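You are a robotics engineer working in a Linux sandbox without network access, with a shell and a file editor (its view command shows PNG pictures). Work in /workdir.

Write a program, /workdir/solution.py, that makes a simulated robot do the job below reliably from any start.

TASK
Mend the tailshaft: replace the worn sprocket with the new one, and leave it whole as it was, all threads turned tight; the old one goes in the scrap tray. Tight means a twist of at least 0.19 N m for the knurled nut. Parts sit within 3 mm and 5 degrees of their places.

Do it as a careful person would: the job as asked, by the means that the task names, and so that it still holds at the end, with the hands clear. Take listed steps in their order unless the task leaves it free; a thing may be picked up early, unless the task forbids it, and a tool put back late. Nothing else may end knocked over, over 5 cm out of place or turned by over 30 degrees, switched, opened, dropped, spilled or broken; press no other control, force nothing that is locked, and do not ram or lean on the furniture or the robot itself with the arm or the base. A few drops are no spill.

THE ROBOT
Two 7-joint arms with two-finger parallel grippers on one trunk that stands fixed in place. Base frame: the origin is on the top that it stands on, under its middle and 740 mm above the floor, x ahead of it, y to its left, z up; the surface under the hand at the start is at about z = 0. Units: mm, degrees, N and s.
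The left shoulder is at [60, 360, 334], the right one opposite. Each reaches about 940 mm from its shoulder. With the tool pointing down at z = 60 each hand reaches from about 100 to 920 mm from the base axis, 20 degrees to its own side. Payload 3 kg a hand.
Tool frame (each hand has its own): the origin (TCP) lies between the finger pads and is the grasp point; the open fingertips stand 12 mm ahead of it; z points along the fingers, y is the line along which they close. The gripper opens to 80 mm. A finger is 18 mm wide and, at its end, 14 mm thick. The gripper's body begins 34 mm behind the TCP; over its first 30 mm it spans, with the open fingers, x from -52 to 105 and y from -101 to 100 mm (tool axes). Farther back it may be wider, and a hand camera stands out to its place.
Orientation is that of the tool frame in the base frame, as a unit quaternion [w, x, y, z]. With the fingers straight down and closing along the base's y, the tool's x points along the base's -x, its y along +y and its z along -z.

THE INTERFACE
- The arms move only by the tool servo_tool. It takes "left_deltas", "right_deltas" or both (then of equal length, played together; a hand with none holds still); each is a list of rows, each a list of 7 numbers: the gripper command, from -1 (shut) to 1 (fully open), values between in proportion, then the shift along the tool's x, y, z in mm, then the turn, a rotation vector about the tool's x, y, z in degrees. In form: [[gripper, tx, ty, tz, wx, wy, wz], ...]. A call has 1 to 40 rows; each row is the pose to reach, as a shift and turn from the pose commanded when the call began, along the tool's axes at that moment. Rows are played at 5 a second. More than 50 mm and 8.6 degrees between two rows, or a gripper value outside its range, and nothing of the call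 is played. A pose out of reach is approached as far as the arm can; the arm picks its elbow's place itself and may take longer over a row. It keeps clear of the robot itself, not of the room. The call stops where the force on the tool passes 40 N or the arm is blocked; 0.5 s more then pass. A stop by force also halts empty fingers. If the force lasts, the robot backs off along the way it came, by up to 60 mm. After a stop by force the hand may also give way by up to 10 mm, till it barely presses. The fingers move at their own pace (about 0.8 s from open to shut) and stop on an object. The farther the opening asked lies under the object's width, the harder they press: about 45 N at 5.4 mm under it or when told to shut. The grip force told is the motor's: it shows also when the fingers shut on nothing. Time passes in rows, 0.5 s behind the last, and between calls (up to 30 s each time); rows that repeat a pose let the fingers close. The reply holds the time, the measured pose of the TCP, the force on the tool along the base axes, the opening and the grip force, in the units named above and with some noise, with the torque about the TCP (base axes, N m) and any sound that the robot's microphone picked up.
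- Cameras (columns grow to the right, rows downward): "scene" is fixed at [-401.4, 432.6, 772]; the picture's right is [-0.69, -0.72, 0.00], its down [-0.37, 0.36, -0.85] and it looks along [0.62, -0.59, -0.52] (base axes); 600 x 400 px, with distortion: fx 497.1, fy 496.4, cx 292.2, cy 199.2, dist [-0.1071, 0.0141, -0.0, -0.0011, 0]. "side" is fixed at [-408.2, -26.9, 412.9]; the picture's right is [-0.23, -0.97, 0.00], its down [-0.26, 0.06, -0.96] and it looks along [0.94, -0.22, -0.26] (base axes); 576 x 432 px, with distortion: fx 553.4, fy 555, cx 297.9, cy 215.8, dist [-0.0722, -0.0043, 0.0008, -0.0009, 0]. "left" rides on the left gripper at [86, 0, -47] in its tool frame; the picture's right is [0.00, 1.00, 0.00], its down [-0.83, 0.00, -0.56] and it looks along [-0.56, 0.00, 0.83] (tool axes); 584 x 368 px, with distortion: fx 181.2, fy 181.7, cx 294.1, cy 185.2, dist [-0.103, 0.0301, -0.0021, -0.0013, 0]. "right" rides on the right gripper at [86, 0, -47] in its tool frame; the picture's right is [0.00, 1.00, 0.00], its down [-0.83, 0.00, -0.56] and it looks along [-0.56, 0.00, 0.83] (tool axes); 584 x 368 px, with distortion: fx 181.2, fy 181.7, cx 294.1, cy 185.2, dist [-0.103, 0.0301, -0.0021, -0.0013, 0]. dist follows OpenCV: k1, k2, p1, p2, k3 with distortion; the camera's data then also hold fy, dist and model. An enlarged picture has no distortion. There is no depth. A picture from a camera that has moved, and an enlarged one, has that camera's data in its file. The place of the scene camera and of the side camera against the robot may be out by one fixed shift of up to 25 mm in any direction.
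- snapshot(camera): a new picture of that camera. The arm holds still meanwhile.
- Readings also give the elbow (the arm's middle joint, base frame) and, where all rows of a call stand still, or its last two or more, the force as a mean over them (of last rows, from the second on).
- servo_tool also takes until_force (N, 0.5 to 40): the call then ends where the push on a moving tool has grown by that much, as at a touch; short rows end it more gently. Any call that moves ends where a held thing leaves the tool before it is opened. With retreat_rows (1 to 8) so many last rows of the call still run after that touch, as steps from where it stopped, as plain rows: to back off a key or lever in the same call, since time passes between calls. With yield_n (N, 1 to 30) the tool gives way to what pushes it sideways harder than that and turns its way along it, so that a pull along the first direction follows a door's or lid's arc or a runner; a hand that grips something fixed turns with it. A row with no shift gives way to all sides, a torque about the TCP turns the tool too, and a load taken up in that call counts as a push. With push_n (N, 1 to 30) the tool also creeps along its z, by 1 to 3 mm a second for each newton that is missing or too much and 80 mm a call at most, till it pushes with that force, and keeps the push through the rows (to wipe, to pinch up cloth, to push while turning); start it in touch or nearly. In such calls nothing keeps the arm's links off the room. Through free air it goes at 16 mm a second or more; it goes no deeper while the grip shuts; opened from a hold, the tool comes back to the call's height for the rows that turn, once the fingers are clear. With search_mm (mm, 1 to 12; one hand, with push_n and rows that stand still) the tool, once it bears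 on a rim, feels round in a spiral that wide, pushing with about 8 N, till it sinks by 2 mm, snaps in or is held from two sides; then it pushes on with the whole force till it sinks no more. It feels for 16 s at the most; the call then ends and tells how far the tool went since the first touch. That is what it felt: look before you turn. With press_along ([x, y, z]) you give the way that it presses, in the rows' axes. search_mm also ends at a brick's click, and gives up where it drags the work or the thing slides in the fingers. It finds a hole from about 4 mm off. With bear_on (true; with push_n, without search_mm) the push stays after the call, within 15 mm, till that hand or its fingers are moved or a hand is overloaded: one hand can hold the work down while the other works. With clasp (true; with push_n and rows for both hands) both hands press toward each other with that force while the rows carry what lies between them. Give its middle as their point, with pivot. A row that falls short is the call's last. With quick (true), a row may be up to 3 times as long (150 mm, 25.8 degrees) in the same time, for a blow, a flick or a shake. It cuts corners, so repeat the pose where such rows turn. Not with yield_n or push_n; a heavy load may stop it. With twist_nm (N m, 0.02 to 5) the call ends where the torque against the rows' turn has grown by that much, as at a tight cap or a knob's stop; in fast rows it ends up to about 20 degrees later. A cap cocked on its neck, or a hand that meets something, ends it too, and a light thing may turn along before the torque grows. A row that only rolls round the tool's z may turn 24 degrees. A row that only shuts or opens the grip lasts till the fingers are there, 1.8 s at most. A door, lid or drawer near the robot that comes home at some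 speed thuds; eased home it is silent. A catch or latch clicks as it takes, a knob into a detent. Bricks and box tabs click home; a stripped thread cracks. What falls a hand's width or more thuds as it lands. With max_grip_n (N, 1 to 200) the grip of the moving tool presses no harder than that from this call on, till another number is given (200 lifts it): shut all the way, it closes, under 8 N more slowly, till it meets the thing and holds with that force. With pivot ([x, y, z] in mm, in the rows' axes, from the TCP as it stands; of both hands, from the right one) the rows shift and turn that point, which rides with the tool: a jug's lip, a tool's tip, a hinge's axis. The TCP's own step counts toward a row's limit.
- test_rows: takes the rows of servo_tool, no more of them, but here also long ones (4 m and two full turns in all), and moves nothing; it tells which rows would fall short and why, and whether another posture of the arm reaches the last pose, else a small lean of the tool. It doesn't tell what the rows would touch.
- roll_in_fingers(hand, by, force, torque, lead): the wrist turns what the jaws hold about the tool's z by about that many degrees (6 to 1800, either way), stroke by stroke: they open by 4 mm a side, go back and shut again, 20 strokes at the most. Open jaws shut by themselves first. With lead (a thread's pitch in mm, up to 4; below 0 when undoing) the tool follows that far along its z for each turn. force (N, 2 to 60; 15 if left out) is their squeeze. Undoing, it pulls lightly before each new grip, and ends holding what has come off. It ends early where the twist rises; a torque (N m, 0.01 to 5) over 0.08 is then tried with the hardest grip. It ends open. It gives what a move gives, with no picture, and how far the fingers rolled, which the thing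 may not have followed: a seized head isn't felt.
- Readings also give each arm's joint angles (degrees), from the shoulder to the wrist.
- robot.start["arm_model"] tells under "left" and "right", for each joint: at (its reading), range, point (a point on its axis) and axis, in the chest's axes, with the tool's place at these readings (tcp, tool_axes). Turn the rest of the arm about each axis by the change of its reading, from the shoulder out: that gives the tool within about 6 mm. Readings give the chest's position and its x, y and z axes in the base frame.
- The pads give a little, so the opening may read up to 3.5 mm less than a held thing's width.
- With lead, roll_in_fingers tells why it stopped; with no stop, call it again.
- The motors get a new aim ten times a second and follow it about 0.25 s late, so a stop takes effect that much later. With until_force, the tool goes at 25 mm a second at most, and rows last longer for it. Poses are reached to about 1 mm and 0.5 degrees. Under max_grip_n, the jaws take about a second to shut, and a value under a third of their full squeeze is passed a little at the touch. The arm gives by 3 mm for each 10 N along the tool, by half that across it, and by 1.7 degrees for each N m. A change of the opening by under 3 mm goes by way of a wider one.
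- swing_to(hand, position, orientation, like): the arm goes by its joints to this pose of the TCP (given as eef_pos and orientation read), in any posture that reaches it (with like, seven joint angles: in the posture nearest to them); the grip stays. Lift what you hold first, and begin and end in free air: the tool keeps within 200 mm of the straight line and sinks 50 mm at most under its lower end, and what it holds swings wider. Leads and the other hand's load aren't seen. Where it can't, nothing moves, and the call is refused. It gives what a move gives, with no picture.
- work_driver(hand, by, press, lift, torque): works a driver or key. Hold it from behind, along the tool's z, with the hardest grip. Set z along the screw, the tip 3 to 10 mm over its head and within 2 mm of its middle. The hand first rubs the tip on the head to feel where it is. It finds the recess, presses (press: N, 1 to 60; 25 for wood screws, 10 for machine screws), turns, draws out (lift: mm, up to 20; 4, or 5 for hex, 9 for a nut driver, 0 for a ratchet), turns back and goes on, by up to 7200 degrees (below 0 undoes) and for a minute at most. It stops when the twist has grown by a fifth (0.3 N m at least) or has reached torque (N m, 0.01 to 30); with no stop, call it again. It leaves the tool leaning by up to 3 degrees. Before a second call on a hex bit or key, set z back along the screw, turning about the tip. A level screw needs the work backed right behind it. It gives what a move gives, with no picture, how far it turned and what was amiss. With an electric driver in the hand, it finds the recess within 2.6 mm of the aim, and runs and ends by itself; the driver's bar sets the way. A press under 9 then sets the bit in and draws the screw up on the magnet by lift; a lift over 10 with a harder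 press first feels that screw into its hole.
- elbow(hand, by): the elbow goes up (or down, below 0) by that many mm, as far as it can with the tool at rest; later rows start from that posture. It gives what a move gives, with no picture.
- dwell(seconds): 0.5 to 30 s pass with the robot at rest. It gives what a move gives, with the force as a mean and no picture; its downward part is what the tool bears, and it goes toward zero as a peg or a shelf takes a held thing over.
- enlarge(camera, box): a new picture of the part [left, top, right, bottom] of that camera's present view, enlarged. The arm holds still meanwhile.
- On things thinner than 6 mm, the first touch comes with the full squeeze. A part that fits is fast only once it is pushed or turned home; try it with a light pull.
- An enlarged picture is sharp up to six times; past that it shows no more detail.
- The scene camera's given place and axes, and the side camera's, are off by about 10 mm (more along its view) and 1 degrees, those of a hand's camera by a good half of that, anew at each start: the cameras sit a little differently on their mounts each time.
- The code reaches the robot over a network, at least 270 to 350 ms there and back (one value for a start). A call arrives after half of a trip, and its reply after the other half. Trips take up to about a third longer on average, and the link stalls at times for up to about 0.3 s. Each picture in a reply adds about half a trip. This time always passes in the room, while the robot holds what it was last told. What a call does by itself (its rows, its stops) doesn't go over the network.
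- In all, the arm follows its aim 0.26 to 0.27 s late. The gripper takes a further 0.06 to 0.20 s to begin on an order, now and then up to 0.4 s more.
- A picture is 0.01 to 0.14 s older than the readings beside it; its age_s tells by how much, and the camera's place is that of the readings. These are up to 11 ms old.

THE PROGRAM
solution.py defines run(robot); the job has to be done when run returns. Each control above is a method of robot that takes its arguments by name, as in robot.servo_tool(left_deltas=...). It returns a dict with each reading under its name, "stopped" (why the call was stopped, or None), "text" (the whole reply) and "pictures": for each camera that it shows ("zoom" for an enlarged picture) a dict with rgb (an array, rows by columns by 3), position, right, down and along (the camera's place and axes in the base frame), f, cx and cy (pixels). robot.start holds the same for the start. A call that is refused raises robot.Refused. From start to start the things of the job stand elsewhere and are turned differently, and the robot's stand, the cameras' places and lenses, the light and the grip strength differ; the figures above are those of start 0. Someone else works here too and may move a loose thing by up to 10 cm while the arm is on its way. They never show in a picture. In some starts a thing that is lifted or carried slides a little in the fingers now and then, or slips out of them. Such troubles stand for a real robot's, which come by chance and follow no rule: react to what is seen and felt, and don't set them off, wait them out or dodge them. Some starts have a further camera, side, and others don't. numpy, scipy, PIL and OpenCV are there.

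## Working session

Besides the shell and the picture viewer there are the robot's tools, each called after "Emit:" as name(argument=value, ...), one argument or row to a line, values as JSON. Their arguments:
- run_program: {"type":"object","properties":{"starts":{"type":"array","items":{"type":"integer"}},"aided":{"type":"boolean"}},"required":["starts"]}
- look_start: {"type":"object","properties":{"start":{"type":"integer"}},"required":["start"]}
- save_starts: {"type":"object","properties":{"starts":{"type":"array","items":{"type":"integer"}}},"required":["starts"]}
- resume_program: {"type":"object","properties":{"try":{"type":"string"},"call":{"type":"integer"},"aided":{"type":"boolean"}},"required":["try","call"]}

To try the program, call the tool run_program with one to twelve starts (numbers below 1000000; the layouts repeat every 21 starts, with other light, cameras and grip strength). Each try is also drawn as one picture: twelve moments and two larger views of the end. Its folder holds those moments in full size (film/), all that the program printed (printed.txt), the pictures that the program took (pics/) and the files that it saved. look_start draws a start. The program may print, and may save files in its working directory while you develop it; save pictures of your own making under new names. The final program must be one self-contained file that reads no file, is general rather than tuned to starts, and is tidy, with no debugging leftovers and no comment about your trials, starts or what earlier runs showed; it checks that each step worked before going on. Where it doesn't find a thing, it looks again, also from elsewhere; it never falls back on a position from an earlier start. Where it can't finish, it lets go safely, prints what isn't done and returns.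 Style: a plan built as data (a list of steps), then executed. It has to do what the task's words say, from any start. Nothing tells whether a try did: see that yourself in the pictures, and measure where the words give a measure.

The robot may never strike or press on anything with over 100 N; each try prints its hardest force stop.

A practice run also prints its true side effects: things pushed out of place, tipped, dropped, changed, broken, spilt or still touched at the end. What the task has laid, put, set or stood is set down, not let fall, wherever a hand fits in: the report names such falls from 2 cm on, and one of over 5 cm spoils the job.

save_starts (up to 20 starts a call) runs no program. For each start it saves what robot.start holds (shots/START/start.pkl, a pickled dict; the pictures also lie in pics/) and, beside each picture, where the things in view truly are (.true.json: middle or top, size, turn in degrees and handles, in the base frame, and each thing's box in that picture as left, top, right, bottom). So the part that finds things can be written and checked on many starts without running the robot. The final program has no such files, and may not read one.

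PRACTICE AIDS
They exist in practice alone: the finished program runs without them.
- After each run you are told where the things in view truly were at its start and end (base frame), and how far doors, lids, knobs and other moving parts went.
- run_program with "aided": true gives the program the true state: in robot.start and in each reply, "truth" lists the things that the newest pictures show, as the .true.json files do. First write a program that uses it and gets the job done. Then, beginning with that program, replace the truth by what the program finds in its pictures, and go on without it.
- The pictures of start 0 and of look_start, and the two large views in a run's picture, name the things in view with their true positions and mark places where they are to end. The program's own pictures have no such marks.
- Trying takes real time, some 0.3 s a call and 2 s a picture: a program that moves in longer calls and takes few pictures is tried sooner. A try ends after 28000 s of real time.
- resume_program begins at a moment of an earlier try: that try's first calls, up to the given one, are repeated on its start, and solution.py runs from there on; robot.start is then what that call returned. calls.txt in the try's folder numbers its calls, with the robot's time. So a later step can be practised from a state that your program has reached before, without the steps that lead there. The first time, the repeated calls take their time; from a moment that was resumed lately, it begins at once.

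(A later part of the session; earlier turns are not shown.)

```bash
cd /workdir && cat src/30_room.py src/40_plan.py
```

```text
# ---------------------------------------------------------------- the room

CELL = 5.0
GRID = np.stack(np.meshgrid(np.arange(-700, 1100, CELL), np.arange(-1100, 1100, CELL), indexing="ij"), -1)
TALL = 280.0  # taken as the height of whatever hides a large piece of the bench
# Upright solids: x, y, yaw, half length, half width, rounding, top.
ARM_FEET = np.array([[18, 360, 0, 64, 45, 50, 40], [18, -360, 0, 64, 45, 50, 40],
                     [22, 360, 0, 38, 14, 68, 145], [22, -360, 0, 38, 14, 68, 145]], float)
TRUNK = np.vstack([[0, 0, 0, 0, 0, 51, 44], [0, 0, 0, 27, 27, 8, 110], ARM_FEET])
MAST_PLATE, MAST_PLATE_HEIGHTS = np.array([[-19.0, 0, 0, 90, 21, 5, 110]]), (86.0, 110.0)  # it overhangs
POLE_FOOT, POLE_AXIS, POLE_RADIUS = np.array([27.0, 0, 0]), np.array([-0.196, 0, 0.9806]), 24.0
MAST_BALLS = np.array([[*(POLE_FOOT + POLE_AXIS * s), 32] for s in range(110, 900, 25)] + [[0, 0, 25, 58]]
                      + [[x, 0, 100, 35] for x in range(-110, 61, 28)])


def on_grid(field, points):
    cells = (points[..., :2] - GRID[0, 0]) / CELL
    flat = ndimage.map_coordinates(field, cells.reshape(-1, 2).T, order=1, mode="nearest")
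    return flat.reshape(points.shape[:-1])


def distance_from(mask):
    """Signed distance (mm) of each cell from the cells of a mask."""
    outer, inner = (cv2.distanceTransform(m.astype(np.uint8), cv2.DIST_L2, 5) for m in (~mask, mask))
    return CELL * np.clip(np.where(mask, 0.5 - inner, outer - 0.5), -400, 400)


def hull_of(points):
    """The mask of the cells within the convex hull of the points."""
    mask = np.zeros(GRID.shape[:2], np.uint8)
    if len(points):
        cells = np.round((points - GRID[0, 0]) / CELL).astype(np.int32)[:, ::-1]
        cv2.fillConvexPoly(mask, cv2.convexHull(cells), 1)
    return mask > 0


def beyond(first, second):
    """Signed distance from a corner, given the signed distances from its two sides."""
    return np.hypot(np.maximum(first, 0), np.maximum(second, 0)) + np.minimum(np.maximum(first, second), 0)


def beside_solids(points, solids):
    """Level distances (..., m) of points from upright solids."""
    c, s = heading(solids[:, 2]).T
    dx, dy = points[..., 0:1] - solids[:, 0], points[..., 1:2] - solids[:, 1]
    along, across = np.abs(c * dx + s * dy) - solids[:, 3], np.abs(c * dy - s * dx) - solids[:, 4]
    return beyond(along, across) - solids[:, 5]


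def from_solids(points, solids):
    return beyond(beside_solids(points, solids), points[..., 2:3] - solids[:, 6]).min(-1)


def from_pole(points):
    offset = points - POLE_FOOT
    return np.linalg.norm(offset - (offset @ POLE_AXIS)[..., None] * POLE_AXIS, axis=-1) - POLE_RADIUS


def from_mast_plate(points):
    low, high = MAST_PLATE_HEIGHTS
    return beyond(beside_solids(points, MAST_PLATE)[..., 0], np.maximum(low - points[..., 2], points[..., 2] - high))


def from_leaflet(points, place):
    """Distance from the leaflet, a tent of card that stands at place = (x, y, yaw)."""
    x, y = to_local(points, place)
    slopes = []
    for foot, ridge in zip(LEAFLET_SECTION, LEAFLET_SECTION[1:]):
        dy, dz = (ridge - foot) / np.linalg.norm(ridge - foot)
        slopes.append(dy * (points[..., 2] - foot[1]) - dz * (y - foot[0]))
    return beyond(np.abs(x) - LEAFLET_HALF, np.maximum.reduce(slopes + [points[..., 2] - LEAFLET_SECTION[1, 1]]))


def between_balls(centres, radii, others, other_radii):
    """The least gap (...) between two sets of balls."""
    square = ((centres ** 2).sum(-1)[..., None] + (others ** 2).sum(-1)[..., None, :]
              - 2 * centres @ np.swapaxes(others, -1, -2))
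    return (np.sqrt(np.maximum(square, 0)) - radii[:, None] - other_radii).min((-1, -2))


class Room:
    """What is known of the surroundings. Gaps are in mm beyond the margins that must be kept."""

    def __init__(self, joints):
        self.places = {}  # name -> (x, y, z of the underside, yaw)
        self.lies = dict.fromkeys(PARTS, UPRIGHT)
        self.lost = set()  # things that may not be at those places
        self.taken = []  # spots on the bench where something was felt
        self.leaflet = None
        self.seen_low = np.zeros(GRID.shape[:2], bool)
        ring = heading(np.arange(0, 360, 30))
        self.indoors = [BASE[hand][:2] + 250 * ring for hand in HANDS]
        for hand in HANDS:
            centres = arm_centres(hand, joints[hand])
            self.indoors.append((centres[:, None, :2] + ARM_RADII[:, None, None] * ring).reshape(-1, 2))
        self.under_robot = beside_solids(GRID, np.vstack([TRUNK, MAST_PLATE])).min(-1)
        self.add_view(self.seen_low)

    def add_view(self, low):
        """Take in the cells that a picture shows to hold nothing tall."""
        self.seen_low = self.seen_low | low
        hidden = ~self.seen_low & (self.under_robot > 30)
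        if self.leaflet is not None:
            x, y = to_local(GRID, self.leaflet)
            hidden &= (np.abs(x) > LEAFLET_HALF + 30) | (y < LEAFLET_SECTION[0, 0] - 30) | (y > LEAFLET_SECTION[1, 0])
        core = distance_from(hidden) < -55
        self.from_tall = distance_from(hidden & (distance_from(core) < 85))
        patches, _ = ndimage.label(distance_from(self.seen_low) < -10)
        bench = GRID[(patches > 0) & (np.bincount(patches.ravel())[patches] > (120 / CELL) ** 2)]
        self.off_bench = distance_from(hull_of(bench))
        self.from_walls = distance_from(~hull_of(np.vstack(self.indoors + [bench])))

    def vacant(self, name):
        """The cells of the bench that no other known thing takes up."""
        free = beside_solids(GRID, self.solids([name])).min(-1) > 5
        if self.leaflet is not None:
            free &= from_leaflet(np.dstack([GRID, 0 * GRID[..., 0]]), self.leaflet) > 0
        return free & (self.off_bench < 0)

    def set_shaft(self, middle, yaw):
        """Note where the shaft stands, whole and with the worn sprocket on it."""
        self.places[SHAFT] = np.array([*middle, 0, yaw])
        self.places.update({name: np.array([*middle, PARTS[name].seat, yaw]) for name in PARTS if name != NEW})

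    def solids_of(self, name):
        x, y, z, yaw = self.places[name]
        if name == SHAFT:
            return [[x, y, 0, 0, 0, 9, SHAFT_TOP], [x, y, 0, 0, 0, 30, 38],
                    [x, y, yaw, 50, 38, 0, 12], [x, y, yaw, 76, 14, 0, 14]]
        if name == TRAY:
            a, b = TRAY_HALF
            sides = from_local([[a - 4, 0, 0], [4 - a, 0, 0], [0, b - 4, 0], [0, 4 - b, 0]], (x, y, yaw))
            return [[*side[:2], yaw, *half, 4, TRAY_RIM]
                    for side, half in zip(sides, [(0, b - 4)] * 2 + [(a - 4, 0)] * 2)]
        part = PARTS[name]
        return [[x, y, 0, 0, 0, part.radius, z + (2 * part.radius if self.lies[name] == ON_EDGE else part.height)]]

    def solids(self, skip=()):
        return np.vstack([TRUNK] + [self.solids_of(name) for name in self.places if name not in skip])

    def at_shaft(self, place):
        return SHAFT in self.places and bool(np.hypot(*(place - self.places[SHAFT])[:2]) < 8)

    def on_shaft(self, name):
        return name in self.places and self.at_shaft(self.places[name])

    def in_tray(self, place):
        return bool((np.abs(to_local(place, self.places[TRAY][[0, 1, 3]])) < TRAY_HALF).all())

    def stack(self):
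        """The shaft and the parts on it."""
        return [name for name in self.places if self.on_shaft(name)]

    def ball_gap(self, centres, radii, solids):
        tall = beyond(on_grid(self.from_tall, centres), centres[..., 2] - TALL) - 8
        nearest = np.minimum.reduce([tall, on_grid(self.from_walls, centres), from_pole(centres) - 4,
                                     from_mast_plate(centres) - 3, from_solids(centres, solids) - 3,
                                     from_solids(centres, ARM_FEET) - 26])
        if self.leaflet is not None:
            nearest = np.minimum(nearest, from_leaflet(centres, self.leaflet) - 9)
        return (nearest - radii).min(-1)

    def tool_gap(self, position, axes, balls, skip=()):
        return self.ball_gap(tool_centres(position, axes, balls), balls[:, 3], self.solids(skip))

    def arm_gap(self, hand, q, other_joints):
        """The gap round an arm's links: to the room, to the other arm and to itself."""
        centres = arm_centres(hand, q)
        links, radii = centres[..., FREE_LINKS, :], ARM_RADII[FREE_LINKS] + 12
        solids = self.solids()
        others = arm_centres(other(hand), other_joints)
        return np.minimum.reduce([
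            self.ball_gap(links, radii, solids[solids[:, 6] > 45]),
            (links[..., 2] - radii).min(-1) - 35,
            (from_pole(centres) - ARM_RADII).min(-1) - 25,
            between_balls(centres, ARM_RADII, others, ARM_RADII) - 30,
            between_balls(centres[..., OUTER, :], ARM_RADII[OUTER],
                          centres[..., INNER, :], ARM_RADII[INNER]) - 25])

    def whole_gap(self, hand, q, balls, other_joints):
        position, axes = tool_place(*link_frames(hand, q))
        over_bench = (tool_centres(position, axes, balls)[..., 2] - balls[:, 3]).min(-1) - 12
        return np.minimum.reduce([self.arm_gap(hand, q, other_joints), over_bench,
                                  self.tool_gap(position, axes, balls)])

    def free_spots(self, name, hand):
        """Places on the bare bench and in a hand's reach for a part, the handiest first."""
        radius, spots = PARTS[name].radius, GRID[::4, ::4].reshape(-1, 2)
        spots = spots[np.abs(np.hypot(*(spots - BASE[hand][:2]).T) - 480) < 290]
        solids = np.vstack([self.solids([name]), MAST_PLATE, [*self.places[TRAY][[0, 1, 3]], *TRAY_HALF, 0, TRAY_RIM]]
                           + [[*spot, 0, 0, 0, 50, TRAY_RIM] for spot in self.taken])
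        beside = beside_solids(spots, solids) - radius
        high = np.minimum(beside[:, solids[:, 6] > 45].min(1), on_grid(self.from_tall, spots) - radius)
        bare = np.minimum(beside.min(1), on_grid(distance_from(~self.seen_low), spots) - radius + 15)
        cost = (np.hypot(*(spots - self.places[SHAFT][:2]).T) + 2 * np.maximum(0, 130 - high)
                + 3 * np.maximum(0, 50 - bare) + 4 * np.maximum(0, 160 - beside_solids(spots, ARM_FEET).min(1))
                + 3 * np.maximum(0, on_grid(self.off_bench, spots) + 150))
        if name != NEW and NEW in self.places and not self.on_shaft(NEW):
            cost += np.maximum(0, 150 - np.hypot(*(spots - self.places[NEW][:2]).T))
        chosen = []
        for spot in spots[np.argsort(cost)][(bare > 25)[np.argsort(cost)]]:
            if all(np.hypot(*(spot - earlier)) > 55 for earlier in chosen):
                chosen.append(spot)
                yield np.array([*spot, 0.0, 0.0])


# ---------------------------------------------------------------- choosing postures and ways

# A working pose, and the posture from which the hand comes straight down to it by rise.
Stance = namedtuple("Stance", "cost hand pose rise joints")


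def raised(pose, by):
    return np.asarray(pose, float) + np.multiply.outer(by, [0, 0, 1, 0, 0])


def tool_balls(width):
    return np.vstack([HAND_BALLS, finger_balls(width)])


def awkwardness(q, gap):
    """A cost for postures that are near a limit or near an obstacle; infinite where they won't do."""
    room = joint_room(q)
    cost = np.maximum(0, 22 - room) + 0.8 * np.maximum(0, 30 - gap)
    return np.where((room > 3) & (gap > 0), cost, np.inf)


class Planner:
    def __init__(self, room, arms):
        self.room, self.arms = room, arms
        self.rest = {}  # the posture in which each arm is out of the other's way
        self.refused = []  # stances that the robot could not take
        self.random = np.random.default_rng(0)

    def other_joints(self, hand):
        return self.rest.get(other(hand), self.arms.joints(other(hand)))

    def posture_cost(self, hand, q):
        cost, sound = np.full(q.shape[:-1], np.inf), joint_room(q) > 3
        if sound.any():
            gap = self.room.arm_gap(hand, q[sound], self.other_joints(hand))
            cost[sound] = awkwardness(q[sound], gap)
        return cost

    def refusal_cost(self, hand, poses):
        cost = np.zeros(len(poses))
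        for stance in self.refused:
            here = np.linalg.norm(poses[:, :3] - stance.pose[:3], axis=1) < 30
            turn = np.abs(wrap(poses[:, 3] - stance.pose[3])) + np.abs(poses[:, 4] - stance.pose[4])
            cost += here * (stance.hand == hand) * np.where(turn < 8, 1e6, np.maximum(0, 45 - turn))
        return np.where(cost < 1e6, cost, np.inf)

    def stances(self, hand, poses, rise, balls, skip=()):
        """A stance for each of the poses that has one, the best first."""
        line = raised(poses[:, None], np.linspace(0, rise, 2 + int(rise // 30)))
        gap = self.room.tool_gap(line[..., :3], tool_axes(line), balls, skip).min(1)
        crowding = np.where(gap > 0, 0.8 * np.maximum(0, 20 - gap), np.inf) + self.refusal_cost(hand, poses)
        open_ways = np.nonzero(np.isfinite(crowding))[0]
        if not len(open_ways):
            return []
        open_ways = open_ways[::-(-len(open_ways) // 24)]
        line, crowding = line[open_ways], crowding[open_ways]
        q = postures(hand, line[:, 0])
        effort = (0.06 * np.abs(q - self.arms.joints(hand)).max(-1)
                  + 0.05 * np.abs(q[..., 2]) + 0.03 * np.abs(q[..., 4]))
        first = np.nan_to_num(self.posture_cost(hand, q) + effort, nan=np.inf, posinf=np.inf)
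        order = np.argsort(first, axis=1)[:, [0, 4, 12]]
        i, k = np.nonzero(np.isfinite(np.take_along_axis(first, order, 1)))
        if not len(i):
            return []
        j = order[i, k]
        path = follow(hand, q[i, j], line[i, :, :3], tool_axes(line[i]))
        cost = self.posture_cost(hand, path).max(1) + effort[i, j] + crowding[i]
        best = {}
        for n in np.argsort(cost)[:np.isfinite(cost).sum()]:
            best.setdefault(i[n], Stance(cost[n], hand, line[i[n], 0], rise, path[n, -1]))
        return list(best.values())

    def roll(self, hand, position, rise):
        """The widest sweep of the upright hand about a point: a stance at its middle, and half its angle."""
        poses = np.array([[*position, azimuth, 0] for azimuth in range(0, 360, 15)], float)
        balls, stack, turns = tool_balls(50), self.room.stack(), np.arange(0, 85, 6.0)
        found = self.stances(hand, poses, rise, balls, stack)
        if not found:
            return None, 0
        poses, q = np.array([s.pose for s in found]), np.array([s.joints for s in found])
        line = raised(poses[:, None], np.linspace(rise, 0, 3))
        q, worst = follow(hand, q, line[..., :3], tool_axes(line))[:, -1], 0
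        for way in (1, -1):
            arc = poses[:, None] + np.multiply.outer(way * turns, [0, 0, 0, 1, 0])
            path = follow(hand, np.nan_to_num(q), arc[..., :3], tool_axes(arc))
            gap = self.room.tool_gap(arc[..., :3], tool_axes(arc), balls, stack)
            cost = np.where(gap > 2, self.posture_cost(hand, path), np.inf)
            worst = np.maximum(worst, np.maximum.accumulate(cost, 1))
        total = worst + 2500 / (turns + 0.1) + 0.3 * np.array([s.cost for s in found])[:, None]
        i, k = np.unravel_index(np.argmin(total), total.shape)
        return (found[i]._replace(cost=total[i, k]), turns[k]) if np.isfinite(total[i, k]) else (None, 0)

    def choose_rest(self, hand, work):
        """A posture that keeps this arm far from the work points."""
        low, high = [-160, -25, -20, 25, -20, 20, -120], [160, 25, 20, 150, 20, 120, 60]
        q = self.random.uniform(low, high, (1500, 7))
        gap = self.room.whole_gap(hand, q, tool_balls(80), self.arms.joints(other(hand)))
        centres = arm_centres(hand, q)[:, 7:]
        apart = between_balls(centres, ARM_RADII[7:], work, np.zeros(len(work)))
        effort = 0.25 * np.abs(q - self.arms.joints(hand)).max(-1)
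        self.rest[hand] = q[np.argmax(np.minimum(apart, 330) + 4 * np.minimum(gap, 30) - effort)]

    def swings_clear(self, hand, starts, ends, balls, count):
        """Which straight joint paths (n, 7) keep their distance, and the robot's rules for a swing."""
        share = np.linspace(0, 1, count)
        q = starts[:, None] + share[:, None] * (ends - starts)[:, None]
        gap = self.room.whole_gap(hand, q, balls, self.arms.joints(other(hand)))
        growth = 0.15 * np.abs(ends - starts).max(1, keepdims=True)
        needed = np.minimum(12, np.minimum(gap[:, :1] + growth * share, gap[:, -1:] + growth * (1 - share)))
        tool = tool_place(*link_frames(hand, q))[0]
        chord = tool[:, :1] + share[:, None] * (tool[:, -1:] - tool[:, :1])
        return ((gap >= needed - 3).all(1) & (np.linalg.norm(tool - chord, axis=-1).max(1) < 170)
                & (tool[..., 2].min(1) > tool[:, [0, -1], 2].min(1) - 35))

    def straightened(self, hand, path, balls):
        """The few postures of a path by which it can be gone after its first; empty if it is not clear."""
        if len(path) == 1:
            return []
        for k in range(len(path) - 1, 0, -1):
            count = 4 + int(np.abs(path[k] - path[0]).max() / 1.5)
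            if self.swings_clear(hand, path[0][None], path[k][None], balls, count)[0]:
                rest = self.straightened(hand, path[k:], balls)
                return [path[k]] + rest if rest or k == len(path) - 1 else []
        return []

    def branches(self, hand, tree, targets, reach, balls):
        """New paths that lead on from those of a tree, toward the targets."""
        tips = np.array([path[-1] for path in tree])
        distances = spatial.distance.cdist(targets, tips)
        nearest, distance = distances.argmin(1), distances.min(1)
        ends = tips[nearest] + (targets - tips[nearest]) * (reach / np.maximum(distance, reach))[:, None]
        good = (distance > 3) & (self.room.whole_gap(hand, ends, balls, self.arms.joints(other(hand))) > 8)
        if good.any():
            good[good] = self.swings_clear(hand, tips[nearest[good]], ends[good], balls, 8)
        return [tree[i] + [end] for i, end in zip(nearest[good], ends[good])]

    def routes(self, hand, goal, balls):
        """Lists of postures that lead to the goal by straight joint paths: trees grow from both ends till they meet."""
        ends = np.array([self.arms.joints(hand), goal])
        yield from filter(None, [self.straightened(hand, list(ends), balls)])
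        position, axes = tool_place(*link_frames(hand, ends))
        heights = np.multiply.outer(np.arange(40, 401, 40), UP)
        lifted = follow(hand, ends, position[:, None] + heights, np.repeat(axes[:, None], len(heights), 1))
        anchors = np.vstack([ends, lifted.reshape(-1, 7)])
        anchors, trees = anchors[joint_room(anchors) > 0], [[[end]] for end in ends]
        for spread, reach, thrift in [(12, 999, 1), (35, 999, 1)] + [(25, 40, 0.2), (80, 60, 0.2)] * 20:
            pairs = anchors[self.random.integers(len(anchors), size=(2, 120))]
            share = self.random.uniform(size=(120, 1))
            mixed = share * pairs[0] + (1 - share) * pairs[1] + self.random.normal(0, spread, (120, 7))
            targets, old = np.vstack([anchors, np.clip(mixed, Q_MIN + 8, Q_MAX - 8)]), [len(tree) for tree in trees]
            for tree in trees:
                tree += self.branches(hand, tree, targets, reach, balls)
            out, home = (np.array([path[-1] for path in tree]) for tree in trees)
            between = spatial.distance.cdist(out, home)
            cost = between + 60 * (between > 0) + thrift * np.add.outer(
                np.linalg.norm(out - ends[0], axis=1), np.linalg.norm(home - goal, axis=1))
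            cost[:old[0], :old[1]] = np.inf
            for some in np.split(np.argsort(cost, axis=None)[:240 if thrift == 1 else 80], [40]):
                i, j = np.unravel_index(some, cost.shape)
                clear = self.swings_clear(hand, out[i], home[j], balls, 8) if len(some) else []
                paths = [trees[0][a] + trees[1][b][::-1] for a, b in zip(i[clear], j[clear])][:6]
                yield from filter(None, (self.straightened(hand, path, balls) for path in paths))
```

```bash
cd /workdir && cat src/50_motion.py src/60_vision.py
```

```text
# ---------------------------------------------------------------- talking to the robot

class Arms:
    """Sends moves, and keeps the newest readings and the pose that each hand was last told."""

    def __init__(self, robot):
        self.robot, self.reply = robot, robot.start
        self.aim = {hand: self.place(hand) for hand in HANDS}
        self.opening = {hand: 80.0 for hand in HANDS}

    def call(self, method, **arguments):
        try:
            reply = getattr(self.robot, method)(**arguments)
        except self.robot.Refused as refusal:
            raise Refusal(f"{method} was refused ({refusal})") from None
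        if "left_eef_pos" in reply:
            self.reply = reply
        return reply

    def joints(self, hand):
        return np.array(self.reply[f"{hand}_joint angles"], float)

    def width(self, hand):
        return self.reply[f"{hand}_gripper_width"]

    def place(self, hand):
        w, x, y, z = self.reply[f"{hand}_orientation"]
        return np.array(self.reply[f"{hand}_eef_pos"], float), Rotation.from_quat([x, y, z, w]).as_matrix()

    def pose(self, hand):
        return pose_from(*self.place(hand))

    def aimed(self, hand):
        return pose_from(*self.aim[hand])

    def rows(self, hand, positions, axes, openings=None):
        start, frame = self.aim[hand]
        openings = np.full(len(positions), self.opening[hand] if openings is None else openings)
        turns = Rotation.from_matrix(frame.T @ axes).as_rotvec(degrees=True)
        rows = np.column_stack([np.clip(openings / 40 - 1, -1, 1), (positions - start) @ frame, turns])
        return {f"{hand}_deltas": rows.round(4).tolist()}

    def send(self, hand, positions, axes, openings=None, **options):
        """Go through the tool places; gives the reason if the hand did not get to the last one."""
        reply = self.call("servo_tool", **self.rows(hand, positions, axes, openings), **options)
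        stop = reply["stopped"] or ("out of reach" if "out of reach" in reply["text"] else None)
        upright = max(np.ptp(positions[:, :2], axis=0).max(), 60 * np.ptp(axes, axis=0).max()) < 0.5
        self.aim[hand] = positions[-1], axes[-1]
        if openings is not None:
            self.opening[hand] = openings[-1]
        if stop and "on the row's line" in stop and upright:
            self.aim[hand] = np.append(positions[-1, :2], self.pose(hand)[2]), axes[-1]
        elif stop or "push_n" in options or "yield_n" in options:
            self.aim[hand] = self.place(hand)
        return stop

    def play(self, hand, poses, openings=None, **options):
        return self.send(hand, poses[:, :3], tool_axes(poses), openings, **options)

    def stay(self, hand, count, **options):
        return self.send(hand, *(np.array([each] * count) for each in self.aim[hand]), **options)

    def upright_line(self, hand, z, step, gentle=0.0):
        """Tool places straight up or down to a height, in short steps over the last gentle mm."""
        position, axes = self.aim[hand]
        way = z - position[2]
        left = np.concatenate([np.arange(abs(way) - step, gentle, -step), np.arange(min(gentle, abs(way)), 0, -2), [0]])
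        return position + np.outer(way - np.sign(way) * left, UP), np.array([axes] * len(left))

    def can_sink(self, hand, z):
        return "fall short" not in self.call("test_rows", **self.rows(hand, *self.upright_line(hand, z, 40)))["text"]

    def set_jaws(self, hand, opening):
        self.opening[hand] = float(min(opening, 80.0))
        self.stay(hand, 1)

    def twist(self, hand, angle, torque):
        """Turn the nut on by an angle, or till it is tight; gives the reason for a stop."""
        reply = self.call("roll_in_fingers", hand=hand, by=float(angle), force=25, lead=PITCH, torque=torque)
        self.aim[hand], self.opening[hand] = self.place(hand), self.width(hand)
        return reply["stopped"]

    def swing(self, hand, joints, pose=None):
        """Go by the joints to a posture; pose is where exactly its tool is meant to be."""
        position, axes = tool_place(*link_frames(hand, joints)) if pose is None else (pose[:3], tool_axes(pose))
        x, y, z, w = Rotation.from_matrix(axes).as_quat().tolist()
        self.call("swing_to", hand=hand, position=position.tolist(), orientation=[w, x, y, z], like=joints.tolist())
        arrived = not self.reply["stopped"] and np.linalg.norm(self.place(hand)[0] - position) < 5
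        self.aim[hand] = (position, axes) if arrived else self.place(hand)
        return arrived and np.abs(self.joints(hand) - joints).max() < 15


# ---------------------------------------------------------------- pictures

def circle(radius, z, count=24):
    return np.column_stack([radius * heading(np.arange(count) * 360 / count), np.full(count, z)])


def patch(xs, ys, z):
    return np.array([[x, y, z] for x in xs for y in ys], float)


def round_edge(radius, z, count):
    """An outline: rows of a point on an edge and of the way that the edge runs there."""
    return np.hstack([circle(radius, z, count), circle(1, 0, count)[:, [1, 0, 2]] * [-1, 1, 0]])


def straight_edges(start, end, z, count, copies):
    """The outline of a straight edge and of its copies round the middle."""
    start, way = np.array([*start, z], float), np.array([*np.subtract(end, start), 0], float)
    turns = np.outer(np.arange(copies), [0, 0, 360 / copies])
    points = from_local(start + np.outer((np.arange(count) + 0.5) / count, way), turns)
    ways = from_local(np.tile(way / np.linalg.norm(way), (count, 1)), turns)
    return np.concatenate([points, ways], 2).reshape(-1, 6)


def rings_of(name):
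    """The round edges of a part's upper faces."""
    part = PARTS[name]
    if name in (WORN, NEW):
        return round_edge(HUB_RADIUS, part.height, 24)
    inner = [(part.bore, 32)] * (not part.square) + [(10.1, 24), (14.7, 24)] * (name == BEARING)
    return np.vstack([round_edge(radius, part.height, count) for radius, count in inner + [(part.radius - 0.4, 48)]])


def outline_of(name):
    """The edges of a thing's upper faces."""
    if name == SHAFT:
        return np.vstack([straight_edges((-48, 35), (48, 35), PLATE_TOP, 20, 2),
                          straight_edges((50, -33), (50, 33), PLATE_TOP, 12, 2),
                          straight_edges((53, 12), (73, 12), 5, 4, 2), straight_edges((53, -12), (73, -12), 5, 4, 2)])
    part, edges = PARTS[name], [rings_of(name)]
    if part.square:
        edges += [straight_edges((part.bore, -8), (part.bore, 8), part.height, 8, 4)]
    if name in (WORN, NEW):
        edges += [straight_edges((30.5, 4.9 * side), (34.5, 2.4 * side), TEETH_TOP, 2, 12) for side in (1, -1)]
    return np.vstack(edges)


def lies_of(name):
    """How a loose part may lie: each way with its outline, and a weight for how well that fits.

    On edge, the outline is that of the face toward x. The nut's boss is a faint edge, and so counts for more.
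    """
    part, lies, faces = PARTS[name], [(UPRIGHT, outline_of(name), 1.0)], [rings_of(name)]
    if name == NUT:
        faces.append(np.vstack([round_edge(part.bore, part.height, 32), round_edge(BOSS_RADIUS, part.height, 32),
                                round_edge(part.radius - 0.4, part.height - BOSS_HEIGHT, 48)]))
        lies.append((UPSIDE_DOWN, faces[1], 1.18))
    for face in faces:
        stood_up = face[:, [2, 1, 0, 5, 4, 3]] + [-part.height / 2, 0, part.radius, 0, 0, 0]
        lies.append((ON_EDGE, stood_up, 0.8))
    return lies


def paint_of(name):
    """How a thing looks from afar: rows of a colour, its weight and the points that have it."""
    if name == SHAFT:
        return [("brown", 1.0, circle(31, 58, 12)), ("green", 1.0, circle(23, 78, 8)),
                ("ground", -0.5, circle(20, 40, 4)), ("ground", 0.2, circle(95, 0, 8))]
    if name == TRAY:
        def frame(a, b, z):
            return np.vstack([patch(np.linspace(-a, a, 5), (-b, b), z), patch((-a, a), (-b / 2, 0, b / 2), z)])
        return [("red", 0.3, frame(45, 32, TRAY_FLOOR)), ("red", 0.7, frame(69, 54, TRAY_RIM)),
                ("red", -0.7, frame(83, 68, TRAY_RIM))]
    if name == LEAFLET:
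        xs, (front, ridge, _) = np.linspace(-1, 1, 7) * (LEAFLET_HALF - 8), LEAFLET_SECTION
        face = np.vstack([patch(xs, [y], z) for y, z in front + np.outer((0.04, 0.35, 0.65, 0.96), ridge - front)])
        round_it = np.vstack([patch(xs, [front[0] - 12], 0), patch(xs[[0, -1]] * 1.1, (-90, -50), 0)])
        return [("pale", 0.6, face), ("ground", -1.5, face), ("ground", 0.4, round_it)]
    part = PARTS[name]
    top = circle(0.75 * part.radius, TEETH_TOP if name in (WORN, NEW) else part.height, 8)
    ring = circle(part.radius + 9 + 0.4 * part.height, 0, 12)
    own = {NEW: "pale", WORN: "brown", COLLAR: "brown"}.get(name, "thing")
    return [(own, 0.3, top), ("thing", 0.7, top), ("thing", -1.0, ring)]


def lattice(spans, step):
    axes = [np.arange(-round(span / step), round(span / step) + 1) * step for span in spans]
    return np.stack(np.meshgrid(*axes, indexing="ij"), -1).reshape(-1, len(spans))


class View:
    """A picture, with its camera's place put right by mount (shift, turn), and the balls that hide things."""

    def __init__(self, picture, mount, screens):
        self.picture, self.screens = picture, screens
        self.size = np.array(picture["rgb"].shape[1::-1])
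        self.focus = np.array([picture["f"], picture.get("fy") or picture["f"]])
        self.middle = np.array([picture["cx"], picture["cy"]])
        self.distortion = np.zeros(5) if picture.get("dist") is None else np.array(picture["dist"], float)
        axes = np.column_stack([picture[key] for key in ("right", "down", "along")])
        self.position = picture["position"] + axes @ mount[:3]
        self.axes = axes @ Rotation.from_rotvec(mount[3:], degrees=True).as_matrix()

    def pixels(self, points):
        local = (points - self.position) @ self.axes
        x, y = (local[..., k] / np.maximum(local[..., 2], 1) for k in (0, 1))
        if self.distortion.any():
            k1, k2, p1, p2, k3 = self.distortion
            r2 = x * x + y * y
            gain = 1 + r2 * (k1 + r2 * (k2 + r2 * k3)) + 2 * (p1 * y + p2 * x)
            x, y = x * gain + p2 * r2, y * gain + p1 * r2
        return np.stack([x, y], -1) * self.focus + self.middle

    def unscreened(self, points):
        sight, centres = points - self.position, self.screens[:, :3] - self.position
        length = np.linalg.norm(sight, axis=1, keepdims=True)
        ahead = sight / length @ centres.T
        nearest = np.clip(ahead, 0, length)
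        return ((centres ** 2).sum(1) + nearest * (nearest - 2 * ahead) > self.screens[:, 3] ** 2).all(1)

    def sees(self, points):
        pixels = self.pixels(points)
        return ((pixels > 2) & (pixels < self.size - 3)).all(1) & self.unscreened(points)

    @cached_property
    def colours(self):
        """Masks of a wide picture, with a blank border. Colours are taken relative to the blue bench."""
        grid = np.mgrid[:self.size[1]:4, :self.size[0]:4][::-1].reshape(2, -1).T + 1.5
        lens = np.array([[self.focus[0], 0, self.middle[0]], [0, self.focus[1], self.middle[1]], [0, 0, 1]])
        flat = cv2.undistortPoints(grid[:, None], lens, self.distortion)[:, 0]
        rays = np.column_stack([flat, np.ones(len(flat))]) @ self.axes.T
        useful = self.unscreened(self.position + 2000 * rays) & (rays[:, 2] < -0.25 * np.linalg.norm(rays, axis=1))
        useful &= grid[:, 1] < 0.85 * self.size[1]  # the gripper's body fills the rest
        useful = useful.reshape(-(-self.size[1] // 4), -1).repeat(4, 0).repeat(4, 1)[:self.size[1], :self.size[0]]
        r, g, b = np.moveaxis(np.log(cv2.GaussianBlur(self.picture["rgb"].astype(np.float32), (0, 0), 0.6) + 4), 2, 0)
        tones = np.dstack([b - r, g - (r + b) / 2, (r + g + b) / 3])
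        blue = tones[useful & (np.abs(tones[..., 1] + 0.01) < 0.08) & (tones[..., 2] > 3.7) & (tones[..., 0] > 0.1)]
        if len(blue) < 2000:
            blue, useful = np.zeros((1, 3)), useful & False
        bench = np.median(blue[blue[:, 0] >= np.percentile(blue[:, 0], 90) - 0.12], axis=0)
        cool, green, light = np.moveaxis(tones - bench, 2, 0)
        red = (cool < -0.6) & (green < -0.13)
        masks = {"any": useful, "red": red, "brown": (cool < -0.55) & (green > -0.06),
                 "green": (green > 0.09) & (cool < -0.12),
                 "ground": red | (cool > -0.15) & (cool < 0.25) & (np.abs(green) < 0.07) & (light > -1),
                 "pale": (cool < -0.2) & (cool > -0.6) & (np.abs(green - 0.04) < 0.08) & (light > 0.1)}
        masks["thing"] = ~masks["ground"]
        return {name: np.pad(mask & useful, 1) for name, mask in masks.items()}

    def coloured(self, points, *names):
        columns, rows = np.moveaxis(np.clip(self.pixels(points) + 1.5, 0, self.size + 1).astype(int), -1, 0)
        return [self.colours[name][rows, columns] for name in names]

    def edges(self, blur):
        """For each pixel, how clearly an edge runs through it, as a vector at twice the edge's angle."""
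        image = cv2.GaussianBlur(np.log(self.picture["rgb"].astype(np.float32) + 12), (0, 0), blur)
        dx, dy = (cv2.Sobel(image, -1, *order) * blur / 8 for order in ((1, 0), (0, 1)))
        xx, yy, xy = (dx * dx).sum(2), (dy * dy).sum(2), (dx * dy).sum(2)
        strongest = cv2.dilate(xx + yy, np.ones((2 * int(1.2 * blur + 0.5) + 1,) * 2))
        return np.dstack([yy - xx, -2 * xy]) / (strongest + 0.03 ** 2)[..., None]

    def edge_scores(self, edges, outline, places):
        at, ahead = (self.pixels(placed(points, places))
                     for points in (outline[:, :3], outline[:, :3] + 0.2 * outline[:, 3:]))
        dx, dy = np.moveaxis(ahead - at, -1, 0)
        found = cv2.remap(edges, at.astype(np.float32), None, cv2.INTER_LINEAR)
        return ((found[..., 0] * (dx * dx - dy * dy) + found[..., 1] * 2 * dx * dy) / (dx * dx + dy * dy)).mean(1)

    def match(self, outline, place, reach, turn=0.0, depth=0.0):
        """The place (x, y, z, yaw) near the given one where the outline fits best, and how well (0 to 1).

        It may shift level by reach, turn by turn, and seem nearer or farther by the share depth.
        """
        seen = self.sees(placed(outline[:, :3], place))
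        if seen.mean() < 0.5:
            return place, 0.0
        size, outline, level = np.hypot(*outline[:, :2].T).max(), outline[seen], place[2]
        spans = np.array([reach, reach, depth * size, np.radians(turn) * size])
        for step in (max(1.0, size / 22), 0.5, 0.15):
            sight = place[:3] + outline[:, 2].mean() * UP - self.position
            moves = np.array([[1, 0, 0, 0], [0, 1, 0, 0], [*(sight / size), 0], [0, 0, 0, np.degrees(1 / size)]])
            edges = self.edges(max(0.9, max(0.9 * step, 0.4) * self.focus[0] / (sight @ self.axes[:, 2])))
            places = place + lattice(spans, step) @ moves
            scores = np.concatenate([self.edge_scores(edges, outline, some)
                                     for some in np.array_split(places, 1 + len(places) // 2000)])
            place, spans = places[np.argmax(scores)], np.minimum(spans, 1.2 * step)
        sight = place[:3] + outline[:, 2].mean() * UP - self.position
        return place + np.append(sight, 0) * (level - place[2]) / sight[2], scores.max()


def likeness(views, paint, places):
    """How well a paint fits the wide views at each of the places (x, y, yaw)."""
    scores = np.zeros(len(places))
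    for some in np.array_split(np.arange(len(places)), 1 + len(places) // 3000):
        for colour, weight, points in paint:
            spots = from_local(points, places[some])
            hits, seen = sum(np.sum(view.coloured(spots, colour, "any"), -1) for view in views)
            scores[some] += weight * hits / (seen + 0.15 * len(points))
    return scores


def peaks(places, scores, count, apart, turn):
    """The indices of the best places, leaving out those near a better one."""
    order, chosen = np.argsort(-scores), []
    while len(order) and len(chosen) < count:
        chosen.append(order[0])
        dx, dy, dyaw = (places[order] - places[order[0]]).T
        order = order[(np.hypot(dx, dy) > apart) | (np.abs(wrap(dyaw)) > turn)]
    return chosen


def sightings(views, name, area, step, period=0.0):
    """The places (x, y, z, yaw) on the area's cells that look most like a thing, each with its score."""
    paint, cells = paint_of(name), int(step / CELL)
    size = max(np.hypot(*points[:, :2].T).max() for _, _, points in paint)
    turn = np.degrees(step / size) if period else 0.0
    yaws = np.arange(0, period, 1.5 * turn) if period else [0.0]
    spots = GRID[::cells, ::cells][area[::cells, ::cells]]
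    if not len(spots):
        return []
    places = np.column_stack([np.repeat(spots, len(yaws), 0), np.tile(yaws, len(spots))])
    places = places[peaks(places, likeness(views, paint, places), 40, 2.2 * step, 2 * turn)]
    for share in (1.0, 0.4):
        tries = places[:, None] + lattice([1, 1, bool(period)], 0.5) * [step, step, turn] * share
        scores = likeness(views, paint, tries.reshape(-1, 3)).reshape(len(places), -1)
        best = scores >= scores.max(1, keepdims=True) - 0.01
        places, scores = (tries * best[..., None]).sum(1) / best.sum(1, keepdims=True), scores.max(1)
    return [(np.insert(places[i], 2, 0), scores[i]) for i in peaks(places, scores, 5, 0.7 * size, 180)]


def fit_mount(sights, centre):
    """A camera's error on its mount, from views of one point; also that point and the worst miss."""
    def misses(values):
        mount, point, result = values[:6], np.append(values[6:], centre[2]), []
        for view, seen_at in sights:
            true = View(view.picture, mount, view.screens)
            mm_a_pixel = np.linalg.norm(point - true.position) / true.focus
            result.append((true.pixels(point) - view.pixels(seen_at)) * mm_a_pixel)
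        return np.array(result)

    def residuals(values):
        return np.concatenate([misses(values).ravel() / 0.2, values[:3] / 4, values[3:6] / 0.5])

    values = optimize.least_squares(residuals, np.append(np.zeros(6), centre[:2]), diff_step=1e-4).x
    return values[:6], values[6:], np.abs(misses(values)).max()
```

```bash
cd /workdir && cat src/70_worker.py
```

```text
# ---------------------------------------------------------------- getting about and finding things

# turn: the part's yaw less the hand's azimuth.
Hold = namedtuple("Hold", "name hand grasp turn")
CLEAR_MATCH = 0.33
LIKELY = {SHAFT: 0.45, TRAY: 0.6, LEAFLET: 0.6}


def poses_at(spots, z, azimuths, tilt):
    return np.array([[x, y, z, azimuth, tilt] for x, y in spots for azimuth in azimuths], float)


def survey_poses():
    """Sets of high poses for each hand; a picture is taken from one pose of each set."""
    inner, outer = [(240, 190), (290, 190), (240, 250)], [(300, 310), (220, 380), (340, 380)]
    for spots, azimuths, tilt in ((inner, (180, 160, 200), 34), (inner + outer, (180, 150, 210), 0),
                                  (outer, (120, 140, 220, 240), 34), (inner, (90, 120, 240, 270), 25),
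                                  ([(100, 190), (140, 230), (60, 170)], (90, 135, 180, 225, 270), 34)):
        for hand, side in zip(HANDS, (1, -1)):
            yield hand, poses_at(spots, 440, azimuths, tilt) * [1, side, 1, side, 1]


class Worker:
    """Moves the arms about, and finds things with the cameras on the hands."""

    def __init__(self, robot):
        self.arms = Arms(robot)
        self.room = Room({hand: self.arms.joints(hand) for hand in HANDS})
        self.planner = Planner(self.room, self.arms)
        self.first_pictures = {hand: (robot.start["pictures"][hand], self.arms.place(hand)) for hand in HANDS}
        self.mounts, self.hold, self.hand = {}, None, HANDS[0]

    def balls(self, hand):
        balls = tool_balls(self.arms.width(hand))
        if self.hold and self.hold.hand == hand:
            return np.vstack([balls, part_balls(self.hold.name, self.hold.grasp.tilt, grip_offset(self.hold.grasp))])
        return balls

    def check_hold(self):
        if self.hold and self.arms.width(self.hold.hand) < self.hold.grasp.width - 12:
            name, position = self.hold.name, self.arms.place(self.hold.hand)[0]
            self.hold, self.room.places[name] = None, np.array([*position[:2], 0, 0])
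            self.room.lost.add(name)
            raise Trouble(f"the {name} has left the fingers")

    def swing(self, hand, joints, pose=None):
        """Go to a posture by a clear route; False if there is none, or the robot does not follow it."""
        for attempt in range(3):
            routes = list(islice(self.planner.routes(hand, joints, self.balls(hand)), attempt + 1))
            if not routes:
                break
            with suppress(Refusal):
                arrived = all(self.arms.swing(hand, q, pose if q is routes[-1][-1] else None) for q in routes[-1])
                self.check_hold()
                if arrived or self.arms.reply["stopped"]:
                    return arrived
        return False

    def retire(self, hand):
        rest = self.planner.rest.get(hand)
        if rest is not None and np.abs(self.arms.joints(hand) - rest).max() > 15 and not self.swing(hand, rest):
            raise Trouble(f"the {hand} arm found no way to its rest")

    def approach(self, stance):
        """Go to the top of a stance's upright line; a stance that the robot cannot take is struck off."""
        self.retire(other(stance.hand))
        self.hand = stance.hand
        if (self.swing(stance.hand, stance.joints, raised(stance.pose, stance.rise))
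                and (not stance.rise or self.arms.can_sink(stance.hand, stance.pose[2]))):
            return True
        self.planner.refused.append(stance)
        return False

    def look_from(self, hand, poses):
        return any(self.approach(stance) for stance in self.planner.stances(hand, poses, 0, self.balls(hand))[:4])

    def view_of(self, hand, picture):
        screens = [MAST_BALLS]
        for each in HANDS:
            centres = arm_centres(each, self.arms.joints(each))
            screens.append(np.column_stack([centres, ARM_RADII + 12])[:-8 if each == hand else None])
        balls = self.balls(hand)
        balls = balls[np.linalg.norm(balls[:, :3] - CAMERA_AT, axis=1) > 45]
        screens.append(np.column_stack([tool_centres(*self.arms.place(hand), balls), balls[:, 3] + 2]))
        return View(picture, self.mounts.get(hand, np.zeros(6)), np.vstack(screens))

    def wide(self, hand):
        return self.view_of(hand, self.arms.call("snapshot", camera=hand)["pictures"][hand])

    def foreseen(self, hand):
        """The wide view that the hand's camera has now, without taking the picture."""
        picture, (first_position, first_axes) = self.first_pictures[hand]
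        position, axes = self.arms.place(hand)
        turn = axes @ first_axes.T
        moved = {key: turn @ picture[key] for key in ("right", "down", "along")}
        return self.view_of(hand, {**picture, **moved,
                                   "position": position + turn @ (picture["position"] - first_position)})

    def close_up(self, hand, points, margin):
        """An enlarged view of the points; None if they are out of sight."""
        view = self.foreseen(hand)
        if view.sees(points).mean() < 0.7:
            return None
        pixels = view.pixels((points[:, None] + circle(margin + 3, 0, 8)).reshape(-1, 3))
        low, high = pixels.min(0), pixels.max(0)
        half = view.size / 2 * np.clip(((high - low) / view.size).max(), 1 / 6, 0.95)
        middle = np.clip((low + high) / 2, half, view.size - half)
        box = np.concatenate([middle - half, middle + half]).round().astype(int).tolist()
        return self.view_of(hand, self.arms.call("enlarge", camera=hand, box=box)["pictures"]["zoom"])

    def depth_doubt(self, hand):
        return 0.03 if hand in self.mounts else 0.07

    def sight(self, hand, name, place, reach, turn=0.0):
        """A close view of an upright thing, and the place near the given one at which it shows; else None."""
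        outline = outline_of(name)
        view = self.close_up(hand, placed(outline[:, :3], place), reach)
        found, quality = view.match(outline, place, reach, turn, self.depth_doubt(hand)) if view else (None, 0)
        return (view, found) if quality > CLEAR_MATCH else None

    def measure(self, hand, name, place, reach):
        """Where near a place a loose part is, with a note of how it lies; None if it does not show."""
        points = np.vstack([outline_of(name)[:, :3], 2 * PARTS[name].radius * UP])
        view, best, found = self.close_up(hand, placed(points, place), reach), CLEAR_MATCH, None
        for lie, outline, weight in lies_of(name) if view else []:
            guess, turn = place, 45.0 * PARTS[name].square
            if lie == ON_EDGE and best > 0.5:
                break
            if lie == ON_EDGE:
                guess, turn = np.append(place[:3], bearing_of(view.position - place[:3])), 70.0
            fit, quality = view.match(outline, guess, reach, turn, self.depth_doubt(hand))
            if weight * quality > best:
                best, found, self.room.lies[name] = weight * quality, fit, lie
        return found

    def likely_places(self, views, name, area):
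        step, period = {LEAFLET: (20, 360), TRAY: (15, 180)}.get(name, (CELL, 0))
        return [place for place, score in sightings(views, name, area, step, period)
                if score > LIKELY.get(name, 0.55)]

    def survey(self):
        """Find the shaft, the new sprocket, the tray, and what stands in the way."""
        room, views = self.room, []

        def take_in(view):
            views.append(view)
            room.add_view(view.coloured(np.dstack([GRID, 0 * GRID[..., 0]]), "ground")[0])

        for hand in HANDS:
            take_in(self.view_of(hand, self.first_pictures[hand][0]))
        for hand, poses in survey_poses():
            if not self.look_from(hand, poses):
                continue
            take_in(self.wide(hand))
            if len(views) < 4:
                continue
            self.take_stock(views)
            if {SHAFT, NEW, TRAY} <= set(room.places) and (room.leaflet is not None or len(views) > 5):
                return
        missing = [name for name in (SHAFT, NEW, TRAY) if name not in room.places]
        if missing:
            raise Trouble("no picture shows the " + " or the ".join(missing))

    def take_stock(self, views):
        room = self.room
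        hidden = (room.off_bench < -40) & ~room.seen_low & (room.under_robot > 70)
        for place in self.likely_places(views, LEAFLET, hidden)[:1]:
            room.leaflet = place[[0, 1, 3]]
            room.add_view(room.seen_low)
        for place in self.likely_places(views, TRAY, room.off_bench < 0)[:1]:
            room.places[TRAY] = place
        for name, top in ((SHAFT, NUT), (NEW, NEW)):
            for place in [] if name in room.places else self.likely_places(views, name, room.vacant(name)):
                place[2] = PARTS[top].seat if name == SHAFT else 0
                hands = sorted(HANDS, key=lambda hand: np.linalg.norm(self.foreseen(hand).position - place[:3]))
                sights = (self.sight(hand, top, place, 22, 45.0 * PARTS[top].square) for hand in hands)
                seen = next(filter(None, sights), None)
                if seen:
                    room.places[name] = seen[1]
                    break
        if SHAFT in room.places and NUT not in room.places:
            room.set_shaft(room.places[SHAFT][:2], 0.0)

    def calibrate(self, hand, name):
        """Find how the hand's camera sits, from views of a part from several sides; gives the part's place."""
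        place, top, sights, used = self.room.places[name].copy(), PARTS[name].height * UP, [], []
        for tilt, height in ((30, 120), (45, 45), (0, 45), (0, 45), (45, 45), (20, 60), (0, 70), (35, 80)):
            poses = poses_at([place[:2]], place[2] + top[2] + height, range(0, 360, 15), tilt)
            stances = self.planner.stances(hand, poses, 0, self.balls(hand))
            earlier = [azimuth for each, azimuth in used if each == tilt]
            stances.sort(key=lambda s: s.cost - 0.2 * min([150, *np.abs(wrap(s.pose[3] - earlier))]))
            stance = next((stance for stance in stances[:3] if self.approach(stance)), None)
            if stance is None:
                continue
            self.arms.call("dwell", seconds=0.5)
            seen = self.sight(hand, name, place, 18, 45.0 * PARTS[name].square)
            if seen:
                used.append((tilt, stance.pose[3]))
                sights.append((seen[0], seen[1][:3] + top))
                mount, place[:2], miss = fit_mount(sights, place[:3] + top)
                if len(sights) >= 5 and miss < 0.8:
                    self.mounts[hand] = mount
                    return np.append(place[:3], seen[1][3])
        raise Trouble(f"the views of the {name} from the {hand} hand do not agree")

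    def find_on_shaft(self, hand, name):
        """Where a part sits on the shaft, home or caught higher up; None if it is not there."""
        part, shaft, outline = PARTS[name], self.room.places[SHAFT], outline_of(name)
        places = [shaft + [0, 0, height, 0] for height in (part.seat, snag_of(name), SHAFT_TOP)]
        view = self.close_up(hand, np.vstack([placed(outline[:, :3], place) for place in places]), 3)
        if not view:
            return None
        screens, fits = view.screens, []
        for place in places:
            stem = [[*shaft[:2], z, 7.5] for z in np.arange(place[2] + part.height + 8, SHAFT_TOP, 4)]
            view.screens = np.vstack([screens] + stem)
            fits.append(view.match(outline, place, 2, 45.0 * part.square))
        place, quality = max(fits, key=lambda fit: fit[1])
        return np.array([*shaft[:2], *place[2:]]) if quality > CLEAR_MATCH else None

    def find_about(self, hand, name):
        """Where a loose thing lies, by a wide picture and a close one; None if they don't show it."""
        room, last, views = self.room, self.room.places[name], [self.wide(hand)]
        near = np.hypot(*np.moveaxis(GRID - room.places[TRAY][:2], -1, 0)) < 200
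        for place in self.likely_places(views, TRAY, near)[:1]:
            if views[0].sees(placed(circle(70, TRAY_RIM), place)).mean() > 0.7:
                room.places[TRAY] = place
                if name == TRAY:
                    return place
        places = [] if name == TRAY else self.likely_places(views, name, room.vacant(name))
        for place in sorted(places, key=lambda place: np.hypot(*(place - last)[:2])):
            place[2] = TRAY_FLOOR * room.in_tray(place)
            found = self.measure(hand, name, place, 14)
            if found is not None:
                return found
        return None

    def search(self, name):
        """Look for a thing that is not where it was thought to be: from here, from above it, from all round."""
        room, last = self.room, self.room.places[name]
        spots = last[:2] + np.vstack([[0, 0], 60 * heading(np.arange(0, 360, 90))])
        lookouts = [(self.hand, None)] + [(self.hand, poses_at(spots, z, azimuths, 30)) for z, azimuths in (
            (230, (180, 210, 150)), (300, (90, 120, 60)), (300, (270, 240, 300)))]
        for hand, poses in lookouts + list(survey_poses()):
            if poses is not None and not self.look_from(hand, poses):
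                continue
            by_shaft = name != TRAY and np.hypot(*(last - room.places[SHAFT])[:2]) < 30
            found, room.lies[name] = self.find_on_shaft(hand, name) if by_shaft else None, UPRIGHT
            if found is None:
                found = self.find_about(hand, name)
            if found is not None:
                room.places[name] = found
                room.lost.discard(name)
                return
        raise Lost(f"no picture shows the {name}")
```

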